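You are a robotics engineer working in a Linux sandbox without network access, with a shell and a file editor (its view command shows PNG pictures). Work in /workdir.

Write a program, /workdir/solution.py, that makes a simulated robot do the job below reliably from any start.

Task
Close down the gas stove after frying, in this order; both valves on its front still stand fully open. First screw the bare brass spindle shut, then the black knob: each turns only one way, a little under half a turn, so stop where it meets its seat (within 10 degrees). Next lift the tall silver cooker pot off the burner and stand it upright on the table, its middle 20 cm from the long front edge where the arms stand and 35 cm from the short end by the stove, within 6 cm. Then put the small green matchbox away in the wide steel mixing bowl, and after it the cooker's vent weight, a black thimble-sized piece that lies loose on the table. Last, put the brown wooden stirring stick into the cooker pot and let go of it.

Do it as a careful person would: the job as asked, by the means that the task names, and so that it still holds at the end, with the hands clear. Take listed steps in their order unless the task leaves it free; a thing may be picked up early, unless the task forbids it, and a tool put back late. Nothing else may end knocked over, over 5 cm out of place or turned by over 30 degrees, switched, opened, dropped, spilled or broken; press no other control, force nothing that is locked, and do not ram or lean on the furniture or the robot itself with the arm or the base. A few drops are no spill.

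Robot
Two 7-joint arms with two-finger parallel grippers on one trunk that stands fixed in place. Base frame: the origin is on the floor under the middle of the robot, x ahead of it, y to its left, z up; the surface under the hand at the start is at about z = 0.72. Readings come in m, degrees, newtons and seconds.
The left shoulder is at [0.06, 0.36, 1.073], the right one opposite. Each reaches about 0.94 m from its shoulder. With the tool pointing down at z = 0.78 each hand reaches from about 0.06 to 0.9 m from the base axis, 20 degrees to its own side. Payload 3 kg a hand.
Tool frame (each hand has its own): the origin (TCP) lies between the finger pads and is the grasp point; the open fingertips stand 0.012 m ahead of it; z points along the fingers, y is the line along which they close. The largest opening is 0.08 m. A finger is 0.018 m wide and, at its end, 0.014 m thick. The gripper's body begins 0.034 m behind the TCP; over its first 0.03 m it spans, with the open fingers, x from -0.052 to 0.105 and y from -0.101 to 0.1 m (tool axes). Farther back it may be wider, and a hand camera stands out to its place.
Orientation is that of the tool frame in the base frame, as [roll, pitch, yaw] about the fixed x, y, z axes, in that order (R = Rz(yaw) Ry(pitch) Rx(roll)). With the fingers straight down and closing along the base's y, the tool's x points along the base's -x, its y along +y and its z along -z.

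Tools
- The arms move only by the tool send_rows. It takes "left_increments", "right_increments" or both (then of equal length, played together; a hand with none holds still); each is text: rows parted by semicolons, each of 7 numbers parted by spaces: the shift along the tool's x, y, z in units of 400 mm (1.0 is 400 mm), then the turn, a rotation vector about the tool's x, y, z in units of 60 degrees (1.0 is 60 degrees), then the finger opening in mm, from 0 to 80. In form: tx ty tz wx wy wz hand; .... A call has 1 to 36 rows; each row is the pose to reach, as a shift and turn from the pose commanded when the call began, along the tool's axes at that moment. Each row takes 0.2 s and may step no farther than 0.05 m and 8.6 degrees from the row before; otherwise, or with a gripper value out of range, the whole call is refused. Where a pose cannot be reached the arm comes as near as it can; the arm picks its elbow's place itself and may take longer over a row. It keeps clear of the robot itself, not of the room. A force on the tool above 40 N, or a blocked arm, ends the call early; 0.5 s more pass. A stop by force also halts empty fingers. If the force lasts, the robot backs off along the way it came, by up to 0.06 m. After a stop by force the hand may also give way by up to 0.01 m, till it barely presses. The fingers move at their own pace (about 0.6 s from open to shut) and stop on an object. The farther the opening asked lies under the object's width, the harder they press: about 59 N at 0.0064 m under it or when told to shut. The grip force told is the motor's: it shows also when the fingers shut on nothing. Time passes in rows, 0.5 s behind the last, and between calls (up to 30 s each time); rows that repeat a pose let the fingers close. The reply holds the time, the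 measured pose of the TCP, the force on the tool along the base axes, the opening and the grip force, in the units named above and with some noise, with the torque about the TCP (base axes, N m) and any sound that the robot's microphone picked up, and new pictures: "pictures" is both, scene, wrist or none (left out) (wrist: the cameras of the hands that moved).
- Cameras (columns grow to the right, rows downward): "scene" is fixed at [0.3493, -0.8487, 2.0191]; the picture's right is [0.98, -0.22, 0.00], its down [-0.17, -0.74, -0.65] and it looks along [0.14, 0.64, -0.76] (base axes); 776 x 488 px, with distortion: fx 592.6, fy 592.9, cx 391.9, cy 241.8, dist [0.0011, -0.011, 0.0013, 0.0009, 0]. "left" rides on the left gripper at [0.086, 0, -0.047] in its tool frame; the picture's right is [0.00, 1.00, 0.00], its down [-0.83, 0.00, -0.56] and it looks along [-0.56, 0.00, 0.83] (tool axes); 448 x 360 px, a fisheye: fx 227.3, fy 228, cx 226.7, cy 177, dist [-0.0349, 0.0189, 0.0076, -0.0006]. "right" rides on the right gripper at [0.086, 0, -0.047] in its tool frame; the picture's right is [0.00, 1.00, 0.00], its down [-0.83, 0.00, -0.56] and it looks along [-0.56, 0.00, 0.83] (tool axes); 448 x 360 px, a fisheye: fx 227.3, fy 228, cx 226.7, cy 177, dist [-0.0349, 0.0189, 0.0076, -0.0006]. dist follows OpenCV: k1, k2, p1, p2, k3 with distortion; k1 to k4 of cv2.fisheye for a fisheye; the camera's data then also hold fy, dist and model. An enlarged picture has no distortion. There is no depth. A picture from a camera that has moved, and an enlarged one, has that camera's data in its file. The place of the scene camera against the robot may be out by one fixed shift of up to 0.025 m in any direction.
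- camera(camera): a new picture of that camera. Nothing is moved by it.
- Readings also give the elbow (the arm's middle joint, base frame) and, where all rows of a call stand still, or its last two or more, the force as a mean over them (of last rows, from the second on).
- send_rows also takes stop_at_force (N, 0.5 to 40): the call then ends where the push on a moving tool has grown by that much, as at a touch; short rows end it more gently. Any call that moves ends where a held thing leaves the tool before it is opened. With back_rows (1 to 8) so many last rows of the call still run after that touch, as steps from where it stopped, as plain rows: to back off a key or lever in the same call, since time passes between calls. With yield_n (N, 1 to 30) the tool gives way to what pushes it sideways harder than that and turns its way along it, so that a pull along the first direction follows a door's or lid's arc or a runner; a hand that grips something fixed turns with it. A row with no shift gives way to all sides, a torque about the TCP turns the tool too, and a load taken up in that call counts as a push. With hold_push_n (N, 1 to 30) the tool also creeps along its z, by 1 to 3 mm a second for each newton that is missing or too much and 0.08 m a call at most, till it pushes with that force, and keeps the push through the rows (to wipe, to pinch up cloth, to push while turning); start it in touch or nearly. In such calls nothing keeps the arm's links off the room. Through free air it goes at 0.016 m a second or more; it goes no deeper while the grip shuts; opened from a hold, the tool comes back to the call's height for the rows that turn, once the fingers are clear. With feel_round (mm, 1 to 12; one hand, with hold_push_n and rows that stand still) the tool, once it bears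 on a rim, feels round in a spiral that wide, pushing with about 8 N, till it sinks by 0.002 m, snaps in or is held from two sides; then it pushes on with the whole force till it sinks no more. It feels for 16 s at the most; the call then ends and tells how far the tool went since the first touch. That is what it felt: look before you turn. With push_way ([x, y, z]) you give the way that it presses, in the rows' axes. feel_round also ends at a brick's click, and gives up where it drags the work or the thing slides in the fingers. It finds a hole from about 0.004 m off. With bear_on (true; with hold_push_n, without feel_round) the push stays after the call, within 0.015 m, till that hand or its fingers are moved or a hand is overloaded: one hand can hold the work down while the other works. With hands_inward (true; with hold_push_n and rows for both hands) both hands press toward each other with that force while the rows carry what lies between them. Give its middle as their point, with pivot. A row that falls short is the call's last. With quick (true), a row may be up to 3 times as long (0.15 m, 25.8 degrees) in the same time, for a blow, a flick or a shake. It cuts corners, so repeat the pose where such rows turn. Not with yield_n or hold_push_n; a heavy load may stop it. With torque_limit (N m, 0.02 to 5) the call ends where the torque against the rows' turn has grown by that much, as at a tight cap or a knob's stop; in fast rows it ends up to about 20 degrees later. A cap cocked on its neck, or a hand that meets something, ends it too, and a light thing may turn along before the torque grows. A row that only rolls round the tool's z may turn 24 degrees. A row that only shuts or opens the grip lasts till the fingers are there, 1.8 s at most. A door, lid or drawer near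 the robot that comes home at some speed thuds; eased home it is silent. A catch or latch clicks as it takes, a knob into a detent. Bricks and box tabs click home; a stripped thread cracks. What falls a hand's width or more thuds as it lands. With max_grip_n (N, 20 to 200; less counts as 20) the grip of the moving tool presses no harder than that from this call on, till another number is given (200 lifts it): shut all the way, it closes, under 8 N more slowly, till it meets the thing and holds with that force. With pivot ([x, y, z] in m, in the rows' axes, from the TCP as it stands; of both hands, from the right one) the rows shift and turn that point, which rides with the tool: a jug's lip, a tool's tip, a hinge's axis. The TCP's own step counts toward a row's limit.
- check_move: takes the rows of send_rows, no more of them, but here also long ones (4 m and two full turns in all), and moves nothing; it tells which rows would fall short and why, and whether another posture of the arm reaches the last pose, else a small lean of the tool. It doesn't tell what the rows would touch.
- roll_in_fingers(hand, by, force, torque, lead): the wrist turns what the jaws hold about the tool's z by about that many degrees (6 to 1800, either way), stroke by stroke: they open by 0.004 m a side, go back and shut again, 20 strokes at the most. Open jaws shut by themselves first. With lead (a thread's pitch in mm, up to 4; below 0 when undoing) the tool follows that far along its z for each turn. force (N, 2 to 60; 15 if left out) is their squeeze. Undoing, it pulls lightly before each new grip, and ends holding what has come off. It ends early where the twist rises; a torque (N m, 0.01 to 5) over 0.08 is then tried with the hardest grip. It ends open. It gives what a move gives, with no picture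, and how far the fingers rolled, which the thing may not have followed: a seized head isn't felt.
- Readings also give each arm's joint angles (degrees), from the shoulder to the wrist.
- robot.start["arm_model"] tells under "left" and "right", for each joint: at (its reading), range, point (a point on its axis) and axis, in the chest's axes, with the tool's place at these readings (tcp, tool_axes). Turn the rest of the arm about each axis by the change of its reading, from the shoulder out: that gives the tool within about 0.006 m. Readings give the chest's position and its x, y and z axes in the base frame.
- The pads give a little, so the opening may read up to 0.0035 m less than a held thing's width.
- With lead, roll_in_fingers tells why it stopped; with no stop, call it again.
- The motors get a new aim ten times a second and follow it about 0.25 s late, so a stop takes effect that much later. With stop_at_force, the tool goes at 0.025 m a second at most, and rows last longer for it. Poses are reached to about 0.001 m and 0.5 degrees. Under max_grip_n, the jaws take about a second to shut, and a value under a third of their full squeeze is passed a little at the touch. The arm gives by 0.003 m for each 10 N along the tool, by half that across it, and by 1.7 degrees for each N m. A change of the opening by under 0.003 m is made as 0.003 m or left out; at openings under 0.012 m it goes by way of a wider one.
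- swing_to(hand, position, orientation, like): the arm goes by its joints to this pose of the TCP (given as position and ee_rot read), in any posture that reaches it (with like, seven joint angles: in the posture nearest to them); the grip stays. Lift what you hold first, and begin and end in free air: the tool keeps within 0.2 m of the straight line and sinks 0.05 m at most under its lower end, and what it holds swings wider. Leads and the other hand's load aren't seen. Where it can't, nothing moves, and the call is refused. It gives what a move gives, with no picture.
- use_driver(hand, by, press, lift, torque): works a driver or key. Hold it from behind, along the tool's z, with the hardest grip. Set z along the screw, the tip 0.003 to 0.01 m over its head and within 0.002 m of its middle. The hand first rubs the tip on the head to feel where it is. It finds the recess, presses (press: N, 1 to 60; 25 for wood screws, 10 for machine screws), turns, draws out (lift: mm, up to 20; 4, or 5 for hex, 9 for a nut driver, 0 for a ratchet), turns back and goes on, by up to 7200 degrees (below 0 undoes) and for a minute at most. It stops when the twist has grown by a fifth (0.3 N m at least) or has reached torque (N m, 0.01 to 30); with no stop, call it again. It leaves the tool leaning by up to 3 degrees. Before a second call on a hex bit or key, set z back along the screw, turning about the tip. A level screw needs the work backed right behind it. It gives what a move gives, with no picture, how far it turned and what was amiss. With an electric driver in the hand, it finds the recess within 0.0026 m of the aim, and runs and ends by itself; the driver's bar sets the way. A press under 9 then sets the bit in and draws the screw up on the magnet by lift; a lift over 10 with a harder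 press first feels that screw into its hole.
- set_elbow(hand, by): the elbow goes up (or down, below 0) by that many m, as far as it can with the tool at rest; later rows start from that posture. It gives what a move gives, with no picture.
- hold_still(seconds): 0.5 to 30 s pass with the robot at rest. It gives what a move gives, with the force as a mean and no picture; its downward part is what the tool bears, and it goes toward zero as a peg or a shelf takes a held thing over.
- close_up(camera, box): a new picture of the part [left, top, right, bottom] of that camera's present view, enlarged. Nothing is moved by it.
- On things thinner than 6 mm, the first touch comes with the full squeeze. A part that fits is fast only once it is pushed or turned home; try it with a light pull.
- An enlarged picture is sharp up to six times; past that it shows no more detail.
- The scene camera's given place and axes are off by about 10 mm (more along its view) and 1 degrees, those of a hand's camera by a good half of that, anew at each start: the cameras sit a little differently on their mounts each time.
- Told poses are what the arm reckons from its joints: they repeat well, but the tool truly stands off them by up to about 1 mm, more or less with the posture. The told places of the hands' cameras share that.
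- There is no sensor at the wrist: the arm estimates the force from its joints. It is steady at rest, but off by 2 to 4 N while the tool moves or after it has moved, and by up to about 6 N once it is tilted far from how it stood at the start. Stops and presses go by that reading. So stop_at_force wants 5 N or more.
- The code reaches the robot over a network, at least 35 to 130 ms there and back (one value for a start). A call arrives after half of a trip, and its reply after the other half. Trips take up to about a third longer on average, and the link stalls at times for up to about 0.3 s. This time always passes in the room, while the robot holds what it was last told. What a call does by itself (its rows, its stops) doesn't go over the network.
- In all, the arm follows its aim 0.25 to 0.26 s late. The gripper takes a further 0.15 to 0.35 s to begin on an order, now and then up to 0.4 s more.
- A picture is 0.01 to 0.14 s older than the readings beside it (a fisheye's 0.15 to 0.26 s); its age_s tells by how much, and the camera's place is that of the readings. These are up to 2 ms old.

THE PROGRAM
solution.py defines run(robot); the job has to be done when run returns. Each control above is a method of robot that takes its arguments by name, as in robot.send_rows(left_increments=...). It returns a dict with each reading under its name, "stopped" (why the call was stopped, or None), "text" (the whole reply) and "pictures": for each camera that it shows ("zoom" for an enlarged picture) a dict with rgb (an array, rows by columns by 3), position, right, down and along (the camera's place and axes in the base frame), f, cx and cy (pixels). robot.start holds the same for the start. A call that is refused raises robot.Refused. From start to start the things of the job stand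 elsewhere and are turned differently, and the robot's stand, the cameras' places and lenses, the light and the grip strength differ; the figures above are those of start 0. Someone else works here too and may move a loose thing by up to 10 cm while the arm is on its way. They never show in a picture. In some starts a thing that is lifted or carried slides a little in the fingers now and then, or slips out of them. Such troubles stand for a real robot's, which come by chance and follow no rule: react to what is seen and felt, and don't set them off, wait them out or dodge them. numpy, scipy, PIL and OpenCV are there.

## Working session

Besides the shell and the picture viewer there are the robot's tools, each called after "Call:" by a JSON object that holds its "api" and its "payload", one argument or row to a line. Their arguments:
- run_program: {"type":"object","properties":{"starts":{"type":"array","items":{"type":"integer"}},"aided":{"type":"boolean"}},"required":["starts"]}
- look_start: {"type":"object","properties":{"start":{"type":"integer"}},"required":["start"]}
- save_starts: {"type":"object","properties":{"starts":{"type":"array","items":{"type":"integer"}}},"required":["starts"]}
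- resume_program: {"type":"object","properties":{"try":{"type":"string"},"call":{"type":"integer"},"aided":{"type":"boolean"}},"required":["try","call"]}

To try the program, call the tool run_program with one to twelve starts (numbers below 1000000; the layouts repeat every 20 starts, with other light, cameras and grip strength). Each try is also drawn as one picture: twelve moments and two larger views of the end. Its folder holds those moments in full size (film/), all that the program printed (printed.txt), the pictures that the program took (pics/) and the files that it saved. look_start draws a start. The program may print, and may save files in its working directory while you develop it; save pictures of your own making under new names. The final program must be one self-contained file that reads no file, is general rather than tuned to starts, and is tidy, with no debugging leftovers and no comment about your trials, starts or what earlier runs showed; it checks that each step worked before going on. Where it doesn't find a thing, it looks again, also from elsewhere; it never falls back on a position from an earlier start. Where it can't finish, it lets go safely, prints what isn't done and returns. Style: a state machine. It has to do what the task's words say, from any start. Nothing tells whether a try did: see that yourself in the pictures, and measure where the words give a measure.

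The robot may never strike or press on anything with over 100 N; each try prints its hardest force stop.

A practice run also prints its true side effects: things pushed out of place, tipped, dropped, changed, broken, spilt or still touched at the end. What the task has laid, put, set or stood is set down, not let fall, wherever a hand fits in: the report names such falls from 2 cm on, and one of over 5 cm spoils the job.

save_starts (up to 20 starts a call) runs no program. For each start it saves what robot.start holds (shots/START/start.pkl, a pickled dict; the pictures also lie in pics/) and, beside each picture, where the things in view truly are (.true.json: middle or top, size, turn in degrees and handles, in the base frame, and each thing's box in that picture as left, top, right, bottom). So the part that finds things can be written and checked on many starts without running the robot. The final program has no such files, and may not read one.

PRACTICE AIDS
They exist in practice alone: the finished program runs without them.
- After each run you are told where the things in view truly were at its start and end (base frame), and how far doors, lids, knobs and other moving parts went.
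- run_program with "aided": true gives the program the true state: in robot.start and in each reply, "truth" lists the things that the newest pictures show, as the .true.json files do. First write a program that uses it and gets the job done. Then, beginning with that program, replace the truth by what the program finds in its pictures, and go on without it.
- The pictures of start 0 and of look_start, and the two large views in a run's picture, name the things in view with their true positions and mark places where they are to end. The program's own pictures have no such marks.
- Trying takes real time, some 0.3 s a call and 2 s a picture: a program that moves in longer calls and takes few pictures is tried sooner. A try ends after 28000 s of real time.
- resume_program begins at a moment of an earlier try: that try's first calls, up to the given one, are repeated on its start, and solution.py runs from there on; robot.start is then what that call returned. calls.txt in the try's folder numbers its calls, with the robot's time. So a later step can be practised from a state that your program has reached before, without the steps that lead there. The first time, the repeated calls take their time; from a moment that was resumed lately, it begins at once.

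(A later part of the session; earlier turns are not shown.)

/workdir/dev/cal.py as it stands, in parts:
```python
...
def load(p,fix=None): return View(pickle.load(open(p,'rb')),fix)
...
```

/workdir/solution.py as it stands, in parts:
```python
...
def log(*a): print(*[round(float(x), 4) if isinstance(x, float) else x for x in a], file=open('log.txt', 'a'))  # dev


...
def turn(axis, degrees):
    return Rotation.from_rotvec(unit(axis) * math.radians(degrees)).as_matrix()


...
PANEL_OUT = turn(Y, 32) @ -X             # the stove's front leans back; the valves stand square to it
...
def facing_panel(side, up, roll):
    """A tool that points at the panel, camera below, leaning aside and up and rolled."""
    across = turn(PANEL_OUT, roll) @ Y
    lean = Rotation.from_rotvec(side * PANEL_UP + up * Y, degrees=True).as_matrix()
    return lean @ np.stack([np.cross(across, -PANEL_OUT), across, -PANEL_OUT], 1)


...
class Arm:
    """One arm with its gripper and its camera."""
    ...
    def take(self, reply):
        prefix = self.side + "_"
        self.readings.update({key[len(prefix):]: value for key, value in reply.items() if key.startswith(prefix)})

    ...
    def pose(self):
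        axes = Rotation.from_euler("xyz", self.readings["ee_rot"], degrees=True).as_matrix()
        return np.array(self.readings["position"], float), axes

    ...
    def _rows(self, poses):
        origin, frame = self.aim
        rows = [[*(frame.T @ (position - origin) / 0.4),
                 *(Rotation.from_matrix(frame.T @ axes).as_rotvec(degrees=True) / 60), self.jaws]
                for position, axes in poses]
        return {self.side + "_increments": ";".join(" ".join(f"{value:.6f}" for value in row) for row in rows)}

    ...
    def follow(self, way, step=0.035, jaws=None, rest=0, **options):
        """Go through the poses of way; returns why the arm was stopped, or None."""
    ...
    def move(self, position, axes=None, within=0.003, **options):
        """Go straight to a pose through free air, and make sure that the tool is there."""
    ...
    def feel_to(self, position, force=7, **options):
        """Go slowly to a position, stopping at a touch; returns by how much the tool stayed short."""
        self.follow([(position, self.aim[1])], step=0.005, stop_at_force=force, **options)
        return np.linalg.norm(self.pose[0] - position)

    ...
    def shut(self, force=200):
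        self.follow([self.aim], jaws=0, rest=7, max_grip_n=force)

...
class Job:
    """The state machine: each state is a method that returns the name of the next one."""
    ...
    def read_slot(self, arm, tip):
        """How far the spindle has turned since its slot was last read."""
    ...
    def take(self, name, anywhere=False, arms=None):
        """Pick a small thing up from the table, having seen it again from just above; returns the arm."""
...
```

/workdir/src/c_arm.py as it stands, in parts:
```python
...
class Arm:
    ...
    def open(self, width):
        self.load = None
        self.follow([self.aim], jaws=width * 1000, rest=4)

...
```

```bash
cd /workdir && cat src/b4_room.py src/d_plan.py; cat dev/e12.py; cat dev/ed.py dev/lg.sh dev/rv.py
```

```text
# ---------------------------------------------------------------- room for the hand

def block(xs, ys, zs, spacing=0.007):
    """Points on the faces of a box."""
    spans = [np.linspace(low, high, math.ceil(abs(high - low) / spacing) + 1) for low, high in (xs, ys, zs)]
    points = np.stack(np.meshgrid(*spans, indexing="ij"), -1)
    inner = np.zeros(points.shape[:3], bool)
    inner[1:-1, 1:-1, 1:-1] = True
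    return points[~inner]


HAND_BODY = np.vstack([block((-0.018, 0.018), (-0.102, 0.102), (-0.034, -0.034)),
                       block((-0.022, 0.022), (-0.102, 0.102), (-0.042, -0.042)),
                       block((-0.031, 0.031), (-0.102, 0.102), (-0.060, -0.100), 0.016),
                       block((-0.052, -0.030), (-0.014, 0.014), (-0.043, -0.078), 0.012),
                       block((0.073, 0.107), (-0.013, 0.013), (-0.040, -0.073), 0.012),
                       block((-0.040, 0.040), (-0.040, 0.040), (-0.110, -0.170), 0.03)])
FINGER = np.vstack([block((-0.009, 0.009), (0.0, 0.015), (0.012, -0.006)),
                    block((-0.010, 0.010), (0.010, 0.026), (-0.018, -0.030), 0.01)])


def hand_points(opening):
    """Points on the gripper, in the tool frame."""
    finger = FINGER + Y * opening / 2
    return np.vstack([HAND_BODY, finger, finger * [1, -1, 1]])


Vessel = namedtuple("Vessel", "floor mouth radius")      # its radii: inside below, inside above, outside
VESSELS = {"pot": Vessel(0.088, 0.095, POT_RADIUS), "bowl": Vessel(0.047, 0.070, BOWL_RADIUS)}
SIZES = {"matchbox": BOX_SIZE, "weight": WEIGHT_SIZE, "stick": STICK_SIZE}


def side_gap(name, thing, points):
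    """How far points are from a thing, seen from above."""
    if name in VESSELS:
        return radius_from(thing.centre, points) - VESSELS[name].radius
    local = np.abs((points - thing.centre) @ turn(Z, thing.heading))[..., :2] - np.divide(SIZES[name][:2], 2)
    return np.linalg.norm(np.maximum(local, 0), axis=-1) + np.minimum(local.max(axis=-1), 0)


def thing_points(name, thing):
    """Points on a small thing that lies on the table."""
    length, width, height = SIZES[name]
    return thing.centre + block((-length / 2, length / 2), (-width / 2, width / 2), (-height, 0), 0.012) \
        @ turn(Z, thing.heading).T


def lift_over_wall(name, thing, points, margin):
    """How much higher points must be to stay off the wall of a vessel."""
    floor, mouth, outside = VESSELS[name]
    radius, rim = radius_from(thing.centre, points), thing.centre[2]
    wall = np.interp(radius + margin, [floor, mouth], [TABLE_Z, rim + margin])
    return (wall - points[:, 2])[radius < outside + margin].max(initial=0.0)


class Kitchen:
    """What is known of the table, the stove and the things."""

    def __init__(self):
        self.corner = None
        self.stove_front = None
        self.valves = {}
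        self.things = {}
        self.box_in_bowl = None
        self.sights = []
        self.vacated = []

    def on_table(self, points, margin):
        return ((points[..., 0] > self.corner[0] + margin) & (points[..., 1] < self.corner[1] - margin)
                & (points[..., 0] < self.stove_front - margin))

    def may_lie(self, name, point):
        """Whether a thing can lie at a point: on the table, and not where another one is."""
        return self.on_table(point, -0.012) and all(
            side_gap(other, thing, point) > 0 for other, thing in self.things.items() if other != name)

    def stove_gap(self, points):
        """The distances from the stove: its leaning panel, the two valves and the cooktop over the knob."""
        spindle, knob = self.valves["spindle"], self.valves["knob"]
        ahead, above = self.stove_front - points[:, 0], points[:, 2] - STOVE_TOP
        panel = np.max([ahead, above, (points - spindle) @ PANEL_OUT], axis=0)
        cooktop = np.max([ahead, above, points[:, 1] - (spindle[1] + knob[1]) / 2], axis=0)
        valves = [np.linalg.norm(points - foot - PANEL_OUT * 0.008, axis=1) - radius
                  for foot, radius in ((spindle, 0.016), (knob, 0.028))]
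        return np.min([panel, cooktop, *valves], axis=0)

    def gap(self, points, without=(), things=None):
        """The least distance of points from the stove and the things of the job."""
        gaps = [self.stove_gap(points).min()]
        for name, thing in (things or self.things).items():
            if name not in without:
                gaps.append(np.maximum(side_gap(name, thing, points), points[:, 2] - thing.centre[2]).min())
        return min(gaps)

    def map_clutter(self, views):
        """Note where each view shows the bare table: nothing stands on the way there."""
        self.sights, self.vacated = [], list(self.things.items())
        for view in views:
            plan = Plan(view, np.array([0.5, -0.1, TABLE_Z]), (0.4, 0.75), 0.004)
            tint = np.ptp(np.log(plan.smooth(plan.rgb, 0.003)), axis=-1)
            rough = np.hypot(*np.gradient(plan.light))
            odd = ((tint > 0.3) | (rough > 0.13) | (plan.light > 0.55) | (plan.light < -1.15)) & self.on_table(plan.points, 0.02)
            odd = cv2.morphologyEx(odd.astype(np.uint8), cv2.MORPH_CLOSE, np.ones((5, 5), np.uint8))
            odd = cv2.morphologyEx(odd, cv2.MORPH_OPEN, np.ones((3, 3), np.uint8))
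            hidden = plan.points[..., 0] > self.stove_front - 0.005
            self.sights.append((view.position, plan, plan.seen & (odd == 0) & ~hidden))

    def clutter(self, points):
        """How many points may be inside one of the other things that stand on the table.

        Outlines make things seem higher than they are, so high points are tested higher still.
        """
        points = points[points[:, 2] < CLUTTER_TOP]
        points = points + Z * np.clip(points[:, 2:] - TABLE_Z - 0.01, 0, 0.04)
        for name, thing in self.vacated:
            points = points[side_gap(name, thing, points) > (0.025 if name in VESSELS else 0.008)]
        for eye, plan, bare in self.sights:
            behind = eye + (points - eye) * ((eye[2] - TABLE_Z) / (eye[2] - points[:, 2:]))
            cells = np.round((behind - plan.points[0, 0])[:, :2] / plan.grain).astype(int)
            rows, columns = np.clip(cells, 0, np.subtract(bare.shape, 1)).T
            points = points[~bare[rows, columns]]
        return len(points)


# ---------------------------------------------------------------- planning

Grasp = namedtuple("Grasp", "arm position axes width opening")
PITCHES = (0, 15, -15, 30, -30)
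LIFTS = (0.0, 0.03, 0.06, 0.1)


def crowding(gap):
    """The cost of passing something so closely."""
    return 100.0 if gap < 0.002 else 2 * max(0.0, 1 - gap / 0.03) ** 2


def lookout(point, axes, height):
    """The pose of a tool turned like this whose camera sees a point clear of the fingers, from this much higher."""
    eye = axes @ unit([-0.32, 0, 1])
    return point - eye * height / -eye[2] - axes @ CAMERA_AT, axes


def holds_on(name, thing, anywhere):
    """Where and how the fingers can close on a thing: (cost, point, yaw, width)."""
    if name == "weight":
        return [(0.0, thing.centre, yaw, WEIGHT_SIZE[1]) for yaw in range(0, 360, 15)]
    if name == "matchbox":
        return [(quarter % 2 * 1.5, thing.centre, thing.heading + 90 * quarter, BOX_SIZE[1 - quarter % 2])
                for quarter in range(4)]
    places = np.linspace(-0.07, 0.07, 5) if anywhere else (-0.07, 0.07)
    return [(3 * abs(along) if anywhere else 0.2 * (along > 0) + 0.5 * ((along > 0) != (flip > 0)),
             thing.centre + level(thing.heading) * along, thing.heading + flip, 0.02 + along * 0.05)
            for along in places for flip in (0, 180)]


def grasps(kitchen, arms, name, thing, anywhere=False, things=None):
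    """The ways to take a thing off the table with their costs, best first."""
    found = []
    for cost, point, yaw, width in holds_on(name, thing, anywhere):
        opening = width + (0.012 if name == "matchbox" else 0.018)
        for pitch in PITCHES:
            axes = downward(yaw, pitch)
            hand = hand_points(opening) @ axes.T
            position = at_height(point, TABLE_Z + 0.002 - (FINGER @ axes[2]).min())
            swept = np.vstack([position + hand + Z * lift for lift in LIFTS])
            gap = min(kitchen.gap(swept, (name,), things), position[2] + (HAND_BODY @ axes[2]).min() - TABLE_Z)
            room = crowding(gap) + math.sqrt(kitchen.clutter(position + hand)) / 6
            slant = abs(pitch) / (15 if name == "stick" else 40)
            found += [(cost + room + slant + arm.strain(position, axes), Grasp(arm, position, axes, width, opening))
                      for arm in arms]
    return sorted((entry for entry in found if entry[0] < 20), key=lambda entry: entry[0])


def first_reached(arm_of, entries, way_of, most=40):
    """The first of some ranked entries whose way the arm can go."""
    return next((entry for _, entry in entries[:most] if arm_of(entry).reaches(way_of(entry))), None)


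def places_in_bowl(kitchen, arm):
    """Poses that bring the held thing as low into the bowl as the hand allows, best first.

    The matchbox lies toward one side, which leaves room for the weight beside it.
    """
    bowl, load, found = kitchen.things["bowl"], arm.load, []
    hand = hand_points(load.width + RELEASE)
    ring = bowl.centre + np.array([level(angle) for angle in range(0, 360, 10)]) * 0.029
    for yaw in range(0, 360, 15):
        for pitch in PITCHES:
            axes = downward(yaw, pitch)
            held = load.points @ axes.T
            middle = held.mean(axis=0)
            if load.name == "matchbox":
                length = np.append(np.linalg.svd((held - middle)[:, :2], full_matrices=False)[2][0], 0)
                spots = [bowl.centre + length * side for side in (-0.011, 0.011)]
            elif kitchen.box_in_bowl is None:
                spots = [bowl.centre]
            else:
                spots = [ring[side_gap("matchbox", kitchen.box_in_bowl, ring).argmax()]]
            for spot in spots:
                position = at_height(spot - middle, BOWL_FLOOR - held[:, 2].min())
                position = position + Z * lift_over_wall("bowl", bowl, position + hand @ axes.T, 0.004)
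                fall = position[2] + middle[2] - SIZES[load.name][2] / 2 - BOWL_FLOOR
                tilt = np.ptp(held[:, 2]) - SIZES[load.name][2]
                gap = kitchen.gap(position + hand @ axes.T, ("bowl", load.name))
                if fall < 0.035 and gap > 0.004:
                    room = crowding(gap) + math.sqrt(kitchen.clutter(position + hand @ axes.T)) / 3
                    found.append((100 * fall + 40 * tilt + room + arm.strain(position, axes), (position, axes)))
    return sorted(found, key=lambda entry: entry[0])


def places_in_pot(kitchen, arm):
    """Poses that stand the held stick on the pot's floor, as flat as the hand allows, best first."""
    pot, load, found = kitchen.things["pot"], arm.load, []
    hand = hand_points(load.width + RELEASE)
    side = 1 if load.points[:, 0].mean() < 0 else -1
    for yaw in range(0, 360, 15):
        for pitch in range(-10, 80, 2):
            axes = downward(yaw, side * pitch)
            held = load.points @ axes.T
            way = level(yaw) * side
            slope = np.ptp(held[:, 2])
            foot = pot.centre + way * (0.08 - (held @ way).max()) - np.cross(Z, way) * (held @ np.cross(Z, way)).mean()
            position = at_height(foot, TABLE_Z + 0.005 - held[:, 2].min())
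            if held[held[:, 2].argmin()] @ way > 0 and slope < 0.16 \
                    and lift_over_wall("pot", pot, position + np.vstack([hand @ axes.T, held]), 0.005) == 0:
                found.append((10 * slope + arm.strain(position, axes), (position, axes)))
                break
    return sorted(found, key=lambda entry: entry[0])


def free_places(kitchen, arm, things, reachers):
    """Poses that lay the held thing where it has room and the reachers can take it again, best first."""
    load, found = arm.load, []
    hand = hand_points(load.width + RELEASE)
    here, frame = arm.aim
    for x in kitchen.corner[0] + np.arange(0.05, 0.31, 0.04):
        for y in kitchen.corner[1] - np.arange(0.05, 1.0, 0.04):
            for swing in range(-180, 180, 30):
                axes = turn(Z, swing - heading(frame[:, 1]) + 90) @ frame
                held = load.points @ axes.T
                position = np.array([x, y, TABLE_Z]) - at_height(held.mean(axis=0), held[:, 2].min())
                strain = arm.strain(position, axes)
                if strain > 1 or not kitchen.on_table(position + held, 0.03).all():
                    continue
                room = min(kitchen.gap(position + held, (load.name,), things), 0.2)
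                if room > 0.03:
                    far = sum(max(0.0, abs(apart((x, y), other.shoulder) - 0.47) - 0.12) for other in reachers)
                    found.append((strain + 10 * (far - room) + 0.5 * apart(position, here), (position, axes)))
    return [(cost, (position, axes)) for cost, (position, axes) in sorted(found, key=lambda entry: entry[0])[:150]
            if kitchen.gap(position + hand @ axes.T, (load.name,)) > 0.015
            and kitchen.clutter(position + np.vstack([hand, load.points]) @ axes.T + Z * 0.003) < 5]


def pot_spot(kitchen, without):
    """Where the pot is to stand: near its goal, and clear of the things around."""
    goal = at_height(kitchen.corner + [POT_FROM_FRONT, -POT_FROM_END, 0], TABLE_Z + POT_HEIGHT)
    others = [(name, thing) for name, thing in kitchen.things.items() if name not in ("pot", *without)]

    def room(spot):
        return min((side_gap(name, thing, spot) - POT_RADIUS for name, thing in others), default=1.0)

    spots = [goal + level(angle) * radius for radius in (0, 0.01, 0.02, 0.03, 0.04) for angle in range(0, 360, 20)]
    best = min(spots, key=lambda spot: 0.6 * apart(spot, goal) - min(room(spot), 0.025))
    return best, room(best)


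# The knob sits too deep under the cooktop for a grip, so a corner of the shut
# fingers pushes its fin round: one corner for the first stroke, another for the rest.
PUSH_CORNERS = (np.array([-0.008, -0.014, 0.012]), np.array([0.008, -0.014, 0.012]))
PUSH_LEANS = np.array([[80, -23, 11, 38], [120, -27, 17, 39], [150, -29, 17, 41]], float)
LAST_LEAN = (-16, 1, 44)
SHUT_FINGERS = block((-0.008, 0.008), (-0.014, 0.014), (-0.006, 0.012), 0.001)


def push_pose(pivot, stroke, angle, lead=0.0):
    """The pose whose fingertip touches the fin at this angle, and presses into it by lead."""
    radius, depth = 0.013, 0.021
    lean = [np.interp(angle, PUSH_LEANS[:, 0], column) for column in PUSH_LEANS.T[1:]] if stroke == 0 else LAST_LEAN
    axes, corner = facing_panel(*lean), PUSH_CORNERS[stroke]
    along, behind = dial(angle), dial(angle + 90)
    finger = (SHUT_FINGERS - corner) @ axes.T
    beside_fin = (finger @ PANEL_OUT + depth < FIN_TOP - 0.001) & (finger @ along + radius < FIN_REACH - 0.001)
    aside = FIN_HALF_WIDTH - (finger[beside_fin] @ behind).min() - lead
    return pivot + PANEL_OUT * depth + along * radius + behind * aside - axes @ corner, axes



def run(robot):
    J=Job.__new__(Job); J.robot=robot; arm=Arm(robot,'left'); arm.mount=np.array([ 0.0036, -0.0044, -0.0007, -0.008 , -0.0004, -0.0072]); J.slot=None; J.spindle_turned=0
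    tip=np.array([0.6521,0.2721,0.8005]); arm.jaws=24
    back=tip+PANEL_OUT*0.027
    J.read_slot(arm,tip); log('slot',J.slot)
    first=facing_panel(0,0,195)
    arm.move(np.array([0.52,0.272,0.95]),downward(0)); arm.move(np.array([0.52,0.272,0.95]),downward(-165))
    arm.move(tip+PANEL_OUT*0.1,first); log(arm.readings['joint angles']); arm.move(back,first); log(arm.readings['joint angles'])
    def stroke(depth,roll,by,n=8,lean=0):
        hold=tip-PANEL_OUT*depth; f=turn(PANEL_OUT,roll)@facing_panel(0,lean,180)
        arm.move(back,f); arm.feel_to(hold,force=10); arm.shut()
        log('  shut',arm.opening,arm.readings['gripper_force'],arm.force,np.dot(arm.readings['torque'],PANEL_OUT),(arm.pose[0]-hold)*1000)
        arm.follow([(hold,turn(PANEL_OUT,-by*part)@f) for part in np.linspace(1/n,1,n)])
        log('  end',arm.opening,arm.readings['gripper_force'],arm.force,np.dot(arm.readings['torque'],PANEL_OUT),arm.readings['joint angles'],angle_between(arm.pose[1],arm.aim[1]))
        arm.open(0.024); arm.move(back,first,step=0.015)
        log(depth,roll,by,n,lean,'moved')
    for k in range(2): stroke(0.002,15,30)
def sub(p,a,b,n=1):
    p='/workdir/src/'+[f for f in __import__('os').listdir('/workdir/src') if f.startswith(p)][0]
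    s=open(p).read(); assert a in s,(p,a); open(p,'w').write(s.replace(a,b) if n==0 else s.replace(a,b,n))
def between(p,a,b,new):
    p='/workdir/src/'+[f for f in __import__('os').listdir('/workdir/src') if f.startswith(p)][0]
    s=open(p).read(); i=s.index(a); j=s.index(b,i+1) if b else len(s); open(p,'w').write(s[:i]+new+s[j:])
#!/bin/sh
# lg.sh run [from-pattern] [lines]
sed -n "/${2:-STATE make_room}/,\$p" /workdir/runs/$1/log.txt | sed 's/stopped in row \([0-9]*\) ([a-z]* hand): the force on the tool changed by as much as was asked[^[]*/touch row \1 /; s/Thing(centre=array//; s/array//; s/(the readings are[^[]*//' | head -${3:-70} | cut -c1-190
exec(''.join(open(f).read() for f in sorted(__import__('glob').glob('/workdir/src/[a-d]*.py'))))
import glob,json,os,pickle,sys
exec('def montage'+open('/workdir/dev/ds.py').read().split('def montage')[1].split('def mounts')[0])
def raw(f):
    j=json.load(open(f[:-4]+'.json')); j['rgb']=cv2.imread(f)[:,:,::-1].copy(); return j
class Run:
    def __init__(s,d):
        s.d=d if '/' in d else glob.glob(f'/workdir/runs/{d}')[0]; s.f={}; s.hand={}; h=None
        for f in sorted(glob.glob(s.d+'/pics/*.png'),key=lambda f:int(os.path.basename(f).split('_')[0])):
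            n,c=os.path.basename(f)[:-4].split('_'); n=int(n)
            if n==0: continue
            h=c if c!='zoom' else h; s.f[n]=f; s.hand[n]=h
        s.mount={}
        for h in('left','right'):
            z=[n for n in s.f if s.hand[n]==h and 'zoom' in s.f[n]][:2]
            s.mount[h]=fit_mount({k:View(raw(s.f[n])) for k,n in zip((-1,1),z)})
    def __getitem__(s,n): return View(raw(s.f[n]),s.mount[s.hand[n]])
    def wide(s): return [n for n in s.f if 'zoom' not in s.f[n]]
def hull(K):
    eye,plan,bare=K.sights[0]; H=np.zeros(bare.shape)
    for z in np.arange(0.722,0.86,0.004):
        P=plan.points.reshape(-1,3).copy(); P[:,2]=z; occ=np.ones(len(P),bool)
        for eye,pl,b in K.sights:
            behind = eye + (P - eye) * ((eye[2] - TABLE_Z) / (eye[2] - P[:, 2:]))
            r,c=np.clip(np.round((behind - pl.points[0, 0])[:, :2] / pl.grain).astype(int),0,np.subtract(b.shape,1)).T; occ&=~b[r,c]
        H[occ.reshape(H.shape)]=z-0.72
    return cv2.applyColorMap((H/0.14*255).astype(np.uint8),cv2.COLORMAP_TURBO)[::-1,::-1,::-1]
def kitchen(run):
    from types import SimpleNamespace as NS
    d=pickle.load(open(glob.glob(f'/workdir/runs/{run}')[0]+'/kitchen.pkl','rb')); K=Kitchen(); K.__dict__.update(d)
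    K.things={k:Thing(*v) for k,v in d['things'].items()}; K.vacated=list(K.things.items()); K.sights=[(e,NS(points=p,grain=g),b) for e,p,g,b in d['sights']]; return K
def fake_arms():
    from types import SimpleNamespace as NS
    st=pickle.load(open('/workdir/shots/0/start.pkl','rb')); return [Arm(NS(start=st),s) for s in('left','right')]
def yp(axes): return round(heading(-axes[:,0])),round(math.degrees(math.asin(axes[2,0])))
```

```bash
cd /workdir && for s in 0 3 8 12 17 18; do echo "== $s"; grep -E "^spindle|SETBACK spindle" runs/022_start$s/log.txt | tr '\n' ';' | cut -c1-700; echo; done; ls runs | tail -12; cat runs/025_start18/log.txt | cut -c1-220 | tail -20; sed -n 60,85p runs/022_start18/calls.txt | cut -c1-200
```

```text
== 0
spindle 40.0 35.0;spindle 40.0 70.0;spindle 40.0 106.0;spindle 40.0 143.0;spindle 25.0 160.0;spindle 14.0 160.0;

== 3
spindle 40.0 36.0;spindle 40.0 72.0;spindle 40.0 107.0;spindle 40.0 144.0;spindle 24.0 159.0;spindle 14.0 159.0;

== 8
spindle 40.0 36.0;spindle 40.0 72.0;spindle 40.0 108.0;spindle 40.0 144.0;spindle 24.0 159.0;spindle 14.0 159.0;

== 12
spindle 40.0 33.0;spindle 40.0 69.0;spindle 40.0 105.0;spindle 40.0 142.0;spindle 26.0 159.0;spindle 14.0 159.0;

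== 17
spindle 40.0 36.0;spindle 40.0 72.0;spindle 40.0 104.0;spindle 40.0 142.0;spindle 26.0 159.0;spindle 14.0 159.0;

== 18
spindle 40.0 32.0;spindle 40.0 69.0;spindle 40.0 70.0;spindle 40.0 70.0;spindle 40.0 70.0;SETBACK spindle the spindle does not turn any further;spindle 40.0 70.0;spindle 40.0 71.0;spindle 40.0 70.0;SETBACK spindle the spindle does not turn any further;spindle 40.0 71.0;spindle 40.0 70.0;spindle 40.0 71.0;SETBACK spindle the spindle does not turn any further;spindle 40.0 71.0;spindle 40.0 71.0;spindle 40.0 71.0;SETBACK spindle the spindle does not turn any further;spindle 40.0 71.0;spindle 40.0 70.0;spindle 40.0 71.0;SETBACK spindle the spindle does not turn any further;spindle 40.0 71.0;spindle 40.0 71.0;spindle 40.0 71.0;SETBACK spindle the spindle does not turn any further;

020_start8
021_start0
021_start3
022_start0
022_start12
022_start17
022_start18
022_start3
022_start8
023_start18
024_start18
025_start18
slot 91
[114.3, -42.5, -112.5, 146.1, -159.0, 48.7, -35.3]
[124.9, -51.7, -122.3, 132.9, -161.6, 47.4, -38.7]
  shut 0.0069 51.5 [-0.4 -2.8  6.3] -0.3816 [-0.0961 -0.3     0.2598]
  end 0.0069 50.7 [-3.1 -3.4  4.3] -0.105 [136.9, -47.1, -131.9, 126.7, -161.9, 43.5, -59.7] 0.0814
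0.002 15 30 8 0 moved
  shut 0.0069 50.9 [-0.7 -2.   5.1] -0.1654 [ 0.2039 -0.2    -0.1402]
  end 0.0069 51.3 [ 0.2 -3.3  4.7] -0.0827 [136.5, -47.4, -131.6, 126.6, -161.9, 43.3, -59.9] 0.4041
0.002 15 30 8 0 moved
60 68.7 s close_up
61 70.6 s send_rows
62 72.0 s send_rows
63 72.2 s camera
64 72.3 s close_up
65 74.3 s send_rows
66 76.9 s send_rows
67 79.2 s send_rows
68 82.0 s send_rows
69 84.1 s send_rows
70 84.2 s camera
71 84.3 s close_up
72 86.3 s send_rows
73 89.0 s send_rows
74 91.2 s send_rows
75 93.2 s send_rows
76 95.3 s send_rows
77 95.4 s camera
78 95.5 s close_up
79 97.5 s send_rows
80 100.2 s send_rows
81 102.4 s send_rows
82 104.5 s send_rows
83 106.5 s send_rows
84 106.6 s camera
85 106.8 s close_up
```

```bash
cd /workdir && cat runs/023_start18/log.txt | cut -c1-200 | head -60; echo; cat runs/024_start18/log.txt | cut -c1-200 | head -40; ls runs/022_start18; cat start0/pics/*.true.json 2>/dev/null | head -5; python3 -c "
import json;print(json.dumps(json.load(open('shots/18/pics/000_scene.true.json')),indent=0)[:3000])"
```

```text
slot 91
  shut 0.0069 50.3 [-1.5 -1.9  1.9] -0.141 [-0.1441 -0.5    -0.1102]
  end 0.0069 50.7 [-1.7 -3.6  2.4] 0.3095
0.003 10 40 8 40 moved 2.0 89
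  shut 0.0069 51.4 [ 1.3 -1.8  2.1] -0.1071 [ 0.4559 -0.4    -0.0102]
      5 0.0069 51.1 [-1.3 -2.5  0.7] -0.018 0.09
      10 0.0069 51.3 [ 1.5 -3.7  2. ] -0.1685 0.12
      15 0.0069 50.7 [ 0.5 -3.4  1.7] 0.0456 0.41
      20 0.0069 51.2 [ 1.6 -3.3  3. ] 0.0456 0.21
      25 0.0069 51.2 [ 1.  -2.4  4.1] 0.1208 0.15
      30 0.0069 50.5 [ 2.8 -2.9  1.8] 0.1325 0.34
0.003 10 30 8 40 moved -1.0 90
  shut 0.0069 51.2 [-1.4 -1.6  2.2] 0.054 [ 0.0117 -0.5    -0.4205]
  end 0.0069 51.1 [ 0.  -3.1  1.2] 0.0233
0.006 10 20 8 40 moved 0.0 90
  shut 0.0069 50.8 [-0.9 -1.6  1.7] 0.0838 [-0.0441 -0.3    -0.5102]
  end 0.0069 51.1 [ 2.4 -2.6  2.1] 0.3318
0.003 -10 20 8 40 moved 1.0 89
  shut 0.0069 51.1 [ 0.2 -2.9  3.2] -0.1431 [ 0.0559 -0.6    -0.3102]
  end 0.0069 51.3 [ 0.8 -2.5  2.3] 0.0116
0.003 28 20 8 40 moved -1.0 90
  shut 0.0069 50.6 [-0.2 -2.8  1.8] -0.0572 [ 0.2 -0.6 -0.4]
  end 0.0069 50.9 [ 0.6 -3.8  3. ] 0.0307
0.0 10 20 8 40 moved 1.0 89

slot 91
[114.3, -42.6, -112.6, 146.2, -159.3, 48.8, -35.0]
[124.4, -52.2, -121.9, 133.1, -161.8, 47.6, -39.0]
calls.txt
film
film.png
kitchen.pkl
log.txt
pics
printed.txt
solution.py
{
"time_s": 0.0,
"things": [
{
"name": "brass gas spindle",
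"centre": [
0.661,
0.272,
0.795
],
"handles": [
[
0.657,
0.272,
0.798
]
],
"moves": "turns",
"axis": [
-0.85,
0.0,
0.53
],
"pivot": [
0.671,
0.272,
0.788
],
"now": 160.0,
"shut_open": [
0.0,
160.0
],
"box": [
283,
374,
294,
379
]
},
{
"name": "black gas knob",
"centre": [
0.661,
-0.092,
0.795
],
"handles": [
[
0.657,
-0.092,
0.798
]
],
"moves": "turns",
"axis": [
-0.85,
0.0,
0.53
],
"pivot": [
0.671,
-0.092,
0.788
],
"now": 160.0,
"shut_open": [
0.0,
160.0
],
"box": [
371,
236,
389,
257
]
},
{
"name": "pressure cooker pot",
"centre": [
0.833,
0.253,
0.913
],
"size": [
0.22,
0.22,
0.135
],
"yaw": -90.0,
"tilt": 0,
"foot_top_z": [
0.845,
0.98
],
"box": [
107,
212,
263,
359
]
},
{
"name": "cooking table",
"top": [
0.535,
-0.316,
0.72
],
"size": [
1.478,
0.704
],
"yaw": -90.0
},
{
"name": "matchbox",
"centre": [
0.572,
0.228,
0.727
],
"size": [
0.05,
0.036,
0.015
],
"yaw": -42.0,
"tilt": 0,
"foot_top_z": [
0.72,
0.735
],
"box": [
337,
381,
367,
417
]
},
{
"name": "steel mixing bowl",
"centre": [
0.28,
-0.371,
0.751
],
"size": [
0.146,
0.146,
0.062
],
"yaw": 90.0,
"tilt": 0,
"foot_top_z": [
0.72,
0.782
],
"box": [
551,
204,
617,
258
]
},
{
"name": "cooker vent weight",
"centre": [
0.469,
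-0.473,
0.729
],
"size": [
0.019,
0.019,
0.018
],
"yaw": 102.0,
"tilt": 0,
"foot_top_z": [
0.72,
0.738
],
"box": [
505,
194,
513,
204
]
},
{
"name": "wooden stirring stick",
"centre": [
0.452,
0.157,
0.724
],
"size": [
0.2,
0.024,
0.009
],
"yaw": -94.0,
"tilt": 0,
"foot_top_z": [
0.72,
0.729
],
"box": [
401,
350,
457,
440
]
},
{
"name": "power key",
"centre": [
0.694,
-0.147,
0.898
],
"handles": [
[
0.693,
-0.147,
0.9
]
],
"moves": "slides",
"axis": [
0.22,
-0.01,
-0.98
],
"now": -0.0,
"shut_open": [
0.0,
0.002
],
"box": [
373,
185,
380,
191
]
},
{
"name": "plus key",
"centre": [
0.703,
-0.107,
0.9
],
"handles": [
[
0.703,
-0.107,
0.901
]
],
"moves": "slides",
"axis": [
0.22,
-0.01,
-0.98
],
"now": -0.0,
"shut_open": [
0.0,
0.002
],
"box": [
361,
193,
368,
199
]
},
{
"name": "blue jar lid",
"centre": [
0.598,
-0.189,
0.838
],
"size": [
0.081,
0.081,
0.028
],
"yaw": -90.0,
"tilt": 0,
"foot_top_z": [
0.824,
0.853
],
"box": [
407,
198,
445,
229
]
},
{
"name": "minus key",
"centre": [
0.709,
-0.017,
0.9
],
"handles": [
[
0.709,
-0.017,
0.901
]
],
"moves": "slides",
"axis": [
0.22,
-0.01,
-0.98
],
"now": -0.0,
"shut_open": [
0.0,
0.002
],
"box": [
338,
217,
345,
223
]
},
{
"name": "egg",
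"centre": [
0.823,
-0.102,
0.927
],
"size": [
0.042,
0.042,
0.056
],
"yaw": 169.0,
"tilt": 94,
"foot_top_z": [
0.897,
0.956
],
"box": [
298,
164,
321,
185
]
},
{
"name": "egg",
"centre": [
0.83,
-0.048,
0.927
],
"size": [
0.042,
0.042,
0.056
],
"yaw": 22.0,
"tilt": 94,
"foot_top_z": [
0.897,
0.956
],
"box": [
283,
174,
304,
198
]
},
{
"name": "turmeric jar",
"centre": [
0.598,
-0.189,
0.781
],
"size": [
0.085,
0.085,
0.122
],
"yaw": -90.0,
"tilt": 0,
"foot_top_z": [
0.72,
0.842
],
"box": [
406,
218,
444,
264
]
}
]
}
```

```bash
cd /workdir && cat > dev/e13.py <<'EOF'


def run(robot):
    J=Job.__new__(Job); J.robot=robot; arm=Arm(robot,'left'); arm.mount=np.array([ 0.0036, -0.0044, -0.0007, -0.008 , -0.0004, -0.0072]); J.slot=None; J.spindle_turned=0
    tip=np.array([0.6521,0.2721,0.8005]); arm.jaws=24
    send=robot.send_rows
    class R:
        Refused=robot.Refused
        def __getattr__(s,k): return getattr(robot,k)
        def send_rows(s,**kw):
            r=send(**kw); t=r['text']
            if any(w in t.lower() for w in('sound','click','heard','thud')): log('   SOUND',[l for l in t.split('\n') if any(w in l.lower() for w in('sound','click','heard','thud'))])
            return r
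    arm.robot=R()
    back=tip+PANEL_OUT*0.027; hold=tip-PANEL_OUT*0.003
    first=turn(PANEL_OUT,10)@facing_panel(0,40,0)
    def slot(tag):
        arm.open(0.024); arm.move(back,first,step=0.015); J.read_slot(arm,tip); log(tag,'slot',J.slot); return J.slot
    def st(tag): log('   ',tag,arm.opening,arm.readings['gripper_force'],arm.force,np.array(arm.readings['torque']))
    def grip(f,shut=True):
        arm.move(back,f); arm.feel_to(hold,force=10)
        if shut: arm.shut(); st('shut')
    def rot(f,angles,off=np.zeros(3),**kw):
        poses=[(hold+turn(PANEL_OUT,a)@off,turn(PANEL_OUT,a)@f) for a in angles]
        r=arm.robot.send_rows(**arm._rows(poses),**kw); arm.take(r); arm.aim=arm.pose if r['stopped'] else poses[-1]; st('rot %s %s'%(angles[-1],r['stopped']))
    def reset():
        if J.slot<85:
            f=turn(PANEL_OUT,-30)@facing_panel(0,40,0); grip(f); rot(f,np.linspace(0,min(93-J.slot,45),9)[1:]); slot('reset')
    slot('start')
    f=turn(PANEL_OUT,-10)@facing_panel(0,40,0)
    grip(f); rot(f,np.linspace(0,25,6)[1:]); slot('back25')
    f=turn(PANEL_OUT,20)@facing_panel(0,40,0)
    grip(f); rot(f,np.linspace(0,-50,8)[1:]); slot('runup'); reset()
    grip(first); rot(first,[-20,-40,-40],quick=True); slot('quick'); reset()
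    for pry in(4,10):
        ax=np.cross(PANEL_OUT,first[:,1]); f=turn(ax,pry)@first
        grip(first); arm.follow([(hold,f)],rest=1); st('pry'); rot(f,np.linspace(0,-30,7)[1:]); slot('pry %d'%pry); reset()
    off=first[:,1]*0.004
    grip(first); arm.follow([(hold+off,first)],rest=1); st('side'); rot(first,np.linspace(0,-30,7)[1:],off); slot('side'); reset()
    grip(first); rot(first,[-6,-3,-9,-6,-12,-9,-15,-12,-18,-15,-21,-18,-24,-21,-27,-24,-30]); slot('jiggle'); reset()
    for roll in(55,-25):
        f=turn(PANEL_OUT,roll)@facing_panel(0,40,0)
        grip(f); rot(f,np.linspace(0,-25,6)[1:]); slot('roll %d'%roll); reset()
EOF
cat src/*.py dev/e13.py > solution.py
```

```text
(no output)
```

Call:
{"api": "resume_program", "payload": {
  "try": "022_start18",
  "call": 76
}}

```text
start 18: the program ran to its end; ended at 213 s after 79 calls; force stops 0; side effects: none; picture: runs/026_start18/film.png
truly, at the start (base frame, m): brass gas spindle middle [0.661, 0.272, 0.795], turned to 160.0 degrees (shut 0.0, open 160.0); black gas knob middle [0.661, -0.092, 0.795], turned to 160.0 degrees (shut 0.0, open 160.0); pressure cooker pot middle [0.833, 0.253, 0.913], turned -90.0 degrees; cooking table top [0.535, -0.316, 0.72], turned -90.0 degrees; matchbox middle [0.572, 0.228, 0.727], turned -42.0 degrees; steel mixing bowl middle [0.28, -0.371, 0.751], turned 90.0 degrees; cooker vent weight middle [0.469, -0.473, 0.729], turned 102.0 degrees; wooden stirring stick middle [0.452, 0.157, 0.724], turned -94.0 degrees; power key middle [0.694, -0.147, 0.898], slid to -0.0 (shut 0.0, open 0.002); plus key middle [0.703, -0.107, 0.9], slid to -0.0 (shut 0.0, open 0.002); blue jar lid middle [0.598, -0.189, 0.838], turned -90.0 degrees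; minus key middle [0.709, -0.017, 0.9], slid to -0.0 (shut 0.0, open 0.002); egg middle [0.823, -0.102, 0.927], turned 169.0 degrees; egg middle [0.83, -0.048, 0.927], turned 22.0 degrees; turmeric jar middle [0.598, -0.189, 0.781], turned -90.0 degrees
truly, at the end (base frame, m): brass gas spindle middle [0.661, 0.272, 0.795], turned to 89.1 degrees (shut 0.0, open 160.0); black gas knob middle [0.661, -0.092, 0.795], turned to 160.0 degrees (shut 0.0, open 160.0); pressure cooker pot middle [0.833, 0.253, 0.913], turned -90.0 degrees; cooking table top [0.535, -0.316, 0.72], turned -90.0 degrees; matchbox middle [0.572, 0.228, 0.727], turned -42.0 degrees; steel mixing bowl middle [0.28, -0.371, 0.751], turned 90.0 degrees; cooker vent weight middle [0.469, -0.473, 0.729], turned 102.0 degrees; wooden stirring stick middle [0.452, 0.157, 0.724], turned -94.0 degrees; bunched plastic bag middle [0.598, 0.32, 0.734]; eggshell piece middle [0.623, 0.248, 0.722], turned -130.0 degrees; onion peel middle [0.609, 0.309, 0.722], turned -70.0 degrees; dry peel flake middle [0.646, 0.23, 0.721], turned -100.0 degrees; spent match middle [0.733, 0.262, 0.826], turned 16.0 degrees; onion peel middle [0.583, 0.312, 0.722], turned 0.0 degrees; eggshell piece middle [0.628, 0.212, 0.722], turned -70.0 degrees; eggshell piece middle [0.598, 0.333, 0.722], turned -140.0 degrees
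truly, parts that move: brass gas spindle turns from 0 (shut) to 160 (open) degrees: 160 at the start, 89.1 to 160 on the way, 89.1 at the end; black gas knob turns from 0 (shut) to 160 (open) degrees: 160 at the start, 160 to 160 on the way, 160 at the end; power key slides from 0 (shut) to 2 (open) mm: -0 at the start, -0 to -0 on the way, -0 at the end; plus key slides from 0 (shut) to 2 (open) mm: -0 at the start, -0 to -0 on the way, -0 at the end; minus key slides from 0 (shut) to 2 (open) mm: -0 at the start, -0 to -0 on the way, -0 at the end; matchbox tray slides from 0 (shut) to 36 (open) mm: 0 at the start, 0 to 0 on the way, 0 at the end
```

```bash
cd /workdir && cat runs/026_start18/log.txt | cut -c1-200; cat runs/026_start18/printed.txt | tail -5
```

```text
start slot 90
    shut 0.0069 50.5 [-1.1 -0.5  3. ] [-0.22  0.14  0.07]
    rot 25.0 None 0.0069 51.2 [-3.9 -4.8  0.9] [ 0.28 -0.16  0.23]
back25 slot 91
    shut 0.0069 50.7 [ 0.4 -3.4  2.1] [0.3  0.15 0.19]
    rot -50.0 None 0.0069 51.2 [ 0.9 -0.6  2. ] [-0.34 -0.06  0.03]
runup slot 89
    shut 0.0069 50.7 [-0.9 -2.5  2.9] [ 0.18 -0.08  0.09]
    rot -40 None 0.0069 50.8 [-1.8 -2.3  2.4] [-0.13 -0.03  0.14]
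quick slot 90
    shut 0.0069 50.7 [-1.6 -1.7  2.1] [ 0.08 -0.26  0.14]
    pry 0.0076 51.3 [-2.  -3.8  1.8] [0.59 0.06 0.77]
    rot -30.0 None 0.0073 51.2 [-1.1 -3.4  1. ] [ 0.24 -0.02  0.56]
pry 4 slot 90
    shut 0.0069 51.5 [ 0.  -3.2  2.4] [0.16 0.2  0.1 ]
    pry 0.009 51.2 [-3.2 -2.4  1.4] [0.69 0.14 0.87]
    rot -30.0 None 0.0086 50.8 [-2.8  1.1  3. ] [ 0.22 -0.01  0.56]
pry 10 slot 90
    shut 0.0069 51.0 [-1.1 -1.5  1.7] [0.15 0.2  0.01]
    side 0.0069 50.8 [-1.7 -8.6  2.7] [0.2  0.02 0.15]
    rot -30.0 None 0.0069 50.7 [-0.4 -7.9 -1.3] [-0.15 -0.16  0.01]
side slot 90
    shut 0.0069 51.0 [ 0.8 -3.2  0.9] [ 0.09  0.16 -0.03]
    rot -30 None 0.0069 51.0 [ 0.4 -2.7  2.7] [-0.23  0.01  0.14]
jiggle slot 89
    shut 0.0069 50.6 [-1.2 -4.4  4.8] [0.65 0.14 0.31]
    rot -25.0 None 0.0069 51.0 [ 0.6 -3.9  2.6] [0.41 0.25 0.21]
roll 55 slot 89
    shut 0.0069 50.9 [-0.7 -1.   3.1] [-0.11  0.05  0.05]
    rot -25.0 None 0.0069 50.8 [-1.2 -2.6  3.5] [-0.37  0.01 -0.01]
roll -25 slot 89
```

```bash
cd /workdir && python3 - <<'EOF'
s=open('dev/e13.py').read()
head=s[:s.index("    slot('start')")].replace("np.array(arm.readings['torque']))","np.array(arm.readings['torque']),(arm.pose[0]-hold)*1000)")
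body='''    slot('start')
    for d in(0.007,0.009,-0.008):
        off=first[:,1]*d
        grip(first)
        for part in(.25,.5,.75,1):
            arm.follow([(hold+off*part,first)],rest=1); st('side %.4f'%(d*part))
        rot(first,np.linspace(0,-30,7)[1:],off); arm.follow([(hold,arm.aim[1])]); slot('side %s'%d); reset()
    # closed fingertips on the end face
    arm.shut(); f=facing_panel(0,15,10); p=tip+PANEL_OUT*0.012+f[:,1]*0.006
    log('done')
'''
open('dev/e14.py','w').write(head+body)
EOF
cat src/*.py dev/e14.py > solution.py
```

```text
(no output)
```

Call:
{"api": "resume_program", "payload": {
  "try": "022_start18",
  "call": 76
}}

```text
start 18: the program ran to its end; ended at 153 s after 44 calls; force stops 0; side effects: none; picture: runs/027_start18/film.png
truly, at the start (base frame, m): brass gas spindle middle [0.661, 0.272, 0.795], turned to 160.0 degrees (shut 0.0, open 160.0); black gas knob middle [0.661, -0.092, 0.795], turned to 160.0 degrees (shut 0.0, open 160.0); pressure cooker pot middle [0.833, 0.253, 0.913], turned -90.0 degrees; cooking table top [0.535, -0.316, 0.72], turned -90.0 degrees; matchbox middle [0.572, 0.228, 0.727], turned -42.0 degrees; steel mixing bowl middle [0.28, -0.371, 0.751], turned 90.0 degrees; cooker vent weight middle [0.469, -0.473, 0.729], turned 102.0 degrees; wooden stirring stick middle [0.452, 0.157, 0.724], turned -94.0 degrees; power key middle [0.694, -0.147, 0.898], slid to -0.0 (shut 0.0, open 0.002); plus key middle [0.703, -0.107, 0.9], slid to -0.0 (shut 0.0, open 0.002); blue jar lid middle [0.598, -0.189, 0.838], turned -90.0 degrees; minus key middle [0.709, -0.017, 0.9], slid to -0.0 (shut 0.0, open 0.002); egg middle [0.823, -0.102, 0.927], turned 169.0 degrees;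 egg middle [0.83, -0.048, 0.927], turned 22.0 degrees; turmeric jar middle [0.598, -0.189, 0.781], turned -90.0 degrees
truly, at the end (base frame, m): brass gas spindle middle [0.661, 0.272, 0.795], turned to 89.7 degrees (shut 0.0, open 160.0); black gas knob middle [0.661, -0.092, 0.795], turned to 160.0 degrees (shut 0.0, open 160.0); pressure cooker pot middle [0.833, 0.253, 0.913], turned -90.0 degrees; cooking table top [0.535, -0.316, 0.72], turned -90.0 degrees; matchbox middle [0.572, 0.228, 0.727], turned -42.0 degrees; steel mixing bowl middle [0.28, -0.371, 0.751], turned 90.0 degrees; cooker vent weight middle [0.469, -0.473, 0.729], turned 102.0 degrees; wooden stirring stick middle [0.452, 0.157, 0.724], turned -94.0 degrees; bunched plastic bag middle [0.598, 0.32, 0.734]; eggshell piece middle [0.623, 0.248, 0.722], turned -130.0 degrees; onion peel middle [0.609, 0.309, 0.722], turned -70.0 degrees; dry peel flake middle [0.646, 0.23, 0.721], turned -100.0 degrees; spent match middle [0.733, 0.262, 0.826], turned 16.0 degrees; onion peel middle [0.583, 0.312, 0.722], turned 0.0 degrees; eggshell piece middle [0.628, 0.212, 0.722], turned -70.0 degrees; eggshell piece middle [0.598, 0.333, 0.722], turned -140.0 degrees
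truly, parts that move: brass gas spindle turns from 0 (shut) to 160 (open) degrees: 160 at the start, 89.7 to 160 on the way, 89.7 at the end; black gas knob turns from 0 (shut) to 160 (open) degrees: 160 at the start, 160 to 160 on the way, 160 at the end; power key slides from 0 (shut) to 2 (open) mm: -0 at the start, -0 to -0 on the way, -0 at the end; plus key slides from 0 (shut) to 2 (open) mm: -0 at the start, -0 to -0 on the way, -0 at the end; minus key slides from 0 (shut) to 2 (open) mm: -0 at the start, -0 to -0 on the way, -0 at the end; matchbox tray slides from 0 (shut) to 36 (open) mm: 0 at the start, 0 to 0 on the way, 0 at the end
```

```bash
cd /workdir && cat runs/027_start18/log.txt | cut -c1-200; cat runs/027_start18/printed.txt | tail -5
```

```text
start slot 90
    shut 0.0069 51.4 [ 0.6 -1.7  2.3] [0.19 0.23 0.11] [-0.2441 -0.5    -0.4102]
    side 0.0018 0.0069 50.9 [ 0.4 -4.2  2. ] [0.2  0.14 0.17] [-0.2441 -0.5    -0.4102]
    side 0.0035 0.0069 50.3 [ 0.  -8.4  4. ] [0.24 0.25 0.2 ] [-0.2441 -0.5    -0.4102]
    side 0.0053 0.0069 50.9 [  2.7 -12.1   3. ] [0.17 0.2  0.19] [-0.2441 -0.5    -0.4102]
    side 0.0070 0.0069 50.6 [  1.4 -14.7   3.3] [0.25 0.13 0.27] [-0.2441 -0.5    -0.4102]
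    rot -30.0 None 0.0069 50.3 [ -1.3 -14.2   0.5] [-0.01  0.24  0.11] [ 0.6559 -0.6     1.2898]
side 0.007 slot 90
    shut 0.0069 51.2 [-0.4 -2.8  2.6] [0.11 0.06 0.18] [-0.0441 -0.3    -0.4102]
    side 0.0022 0.0069 51.2 [ 0.7 -6.6  2.1] [0.15 0.03 0.27] [-0.0441 -0.3    -0.4102]
    side 0.0045 0.0069 51.4 [  0.3 -10.7   3.4] [0.22 0.02 0.36] [-0.0441 -0.3    -0.4102]
    side 0.0067 0.0069 51.1 [  3.  -14.4   3. ] [0.18 0.07 0.36] [-0.0441 -0.3    -0.4102]
    side 0.0090 0.0069 51.1 [  3.2 -18.3   2.8] [0.23 0.02 0.39] [-0.0441 -0.3    -0.4102]
    rot -30.0 None 0.0069 50.6 [ -1.1 -17.9  -1.5] [0.11 0.16 0.23] [ 1.0559 -0.7     1.0898]
side 0.009 slot 90
    shut 0.0069 51.4 [ 0.2 -3.1  2. ] [0.17 0.18 0.22] [ 0.1559 -0.3    -0.6102]
    side -0.0020 0.0069 51.0 [1.7 1.7 1.5] [0.22 0.13 0.29] [ 0.1559 -0.3    -0.6102]
    side -0.0040 0.0069 50.9 [-0.6  5.1  1.5] [0.1  0.01 0.13] [ 0.1559 -0.3    -0.6102]
    side -0.0060 0.0069 51.0 [-0.7  9.4  1.6] [0.18 0.16 0.19] [ 0.1559 -0.3    -0.6102]
    side -0.0080 0.0069 50.6 [-3.6 12.7  1.6] [ 0.04 -0.02  0.05] [ 0.1559 -0.3    -0.6102]
    rot -30.0 None 0.0069 51.0 [ 3.5 15.3  4.1] [-0.41  0.18 -0.32] [-0.4441  0.5    -1.6102]
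side -0.008 slot 90
done
```

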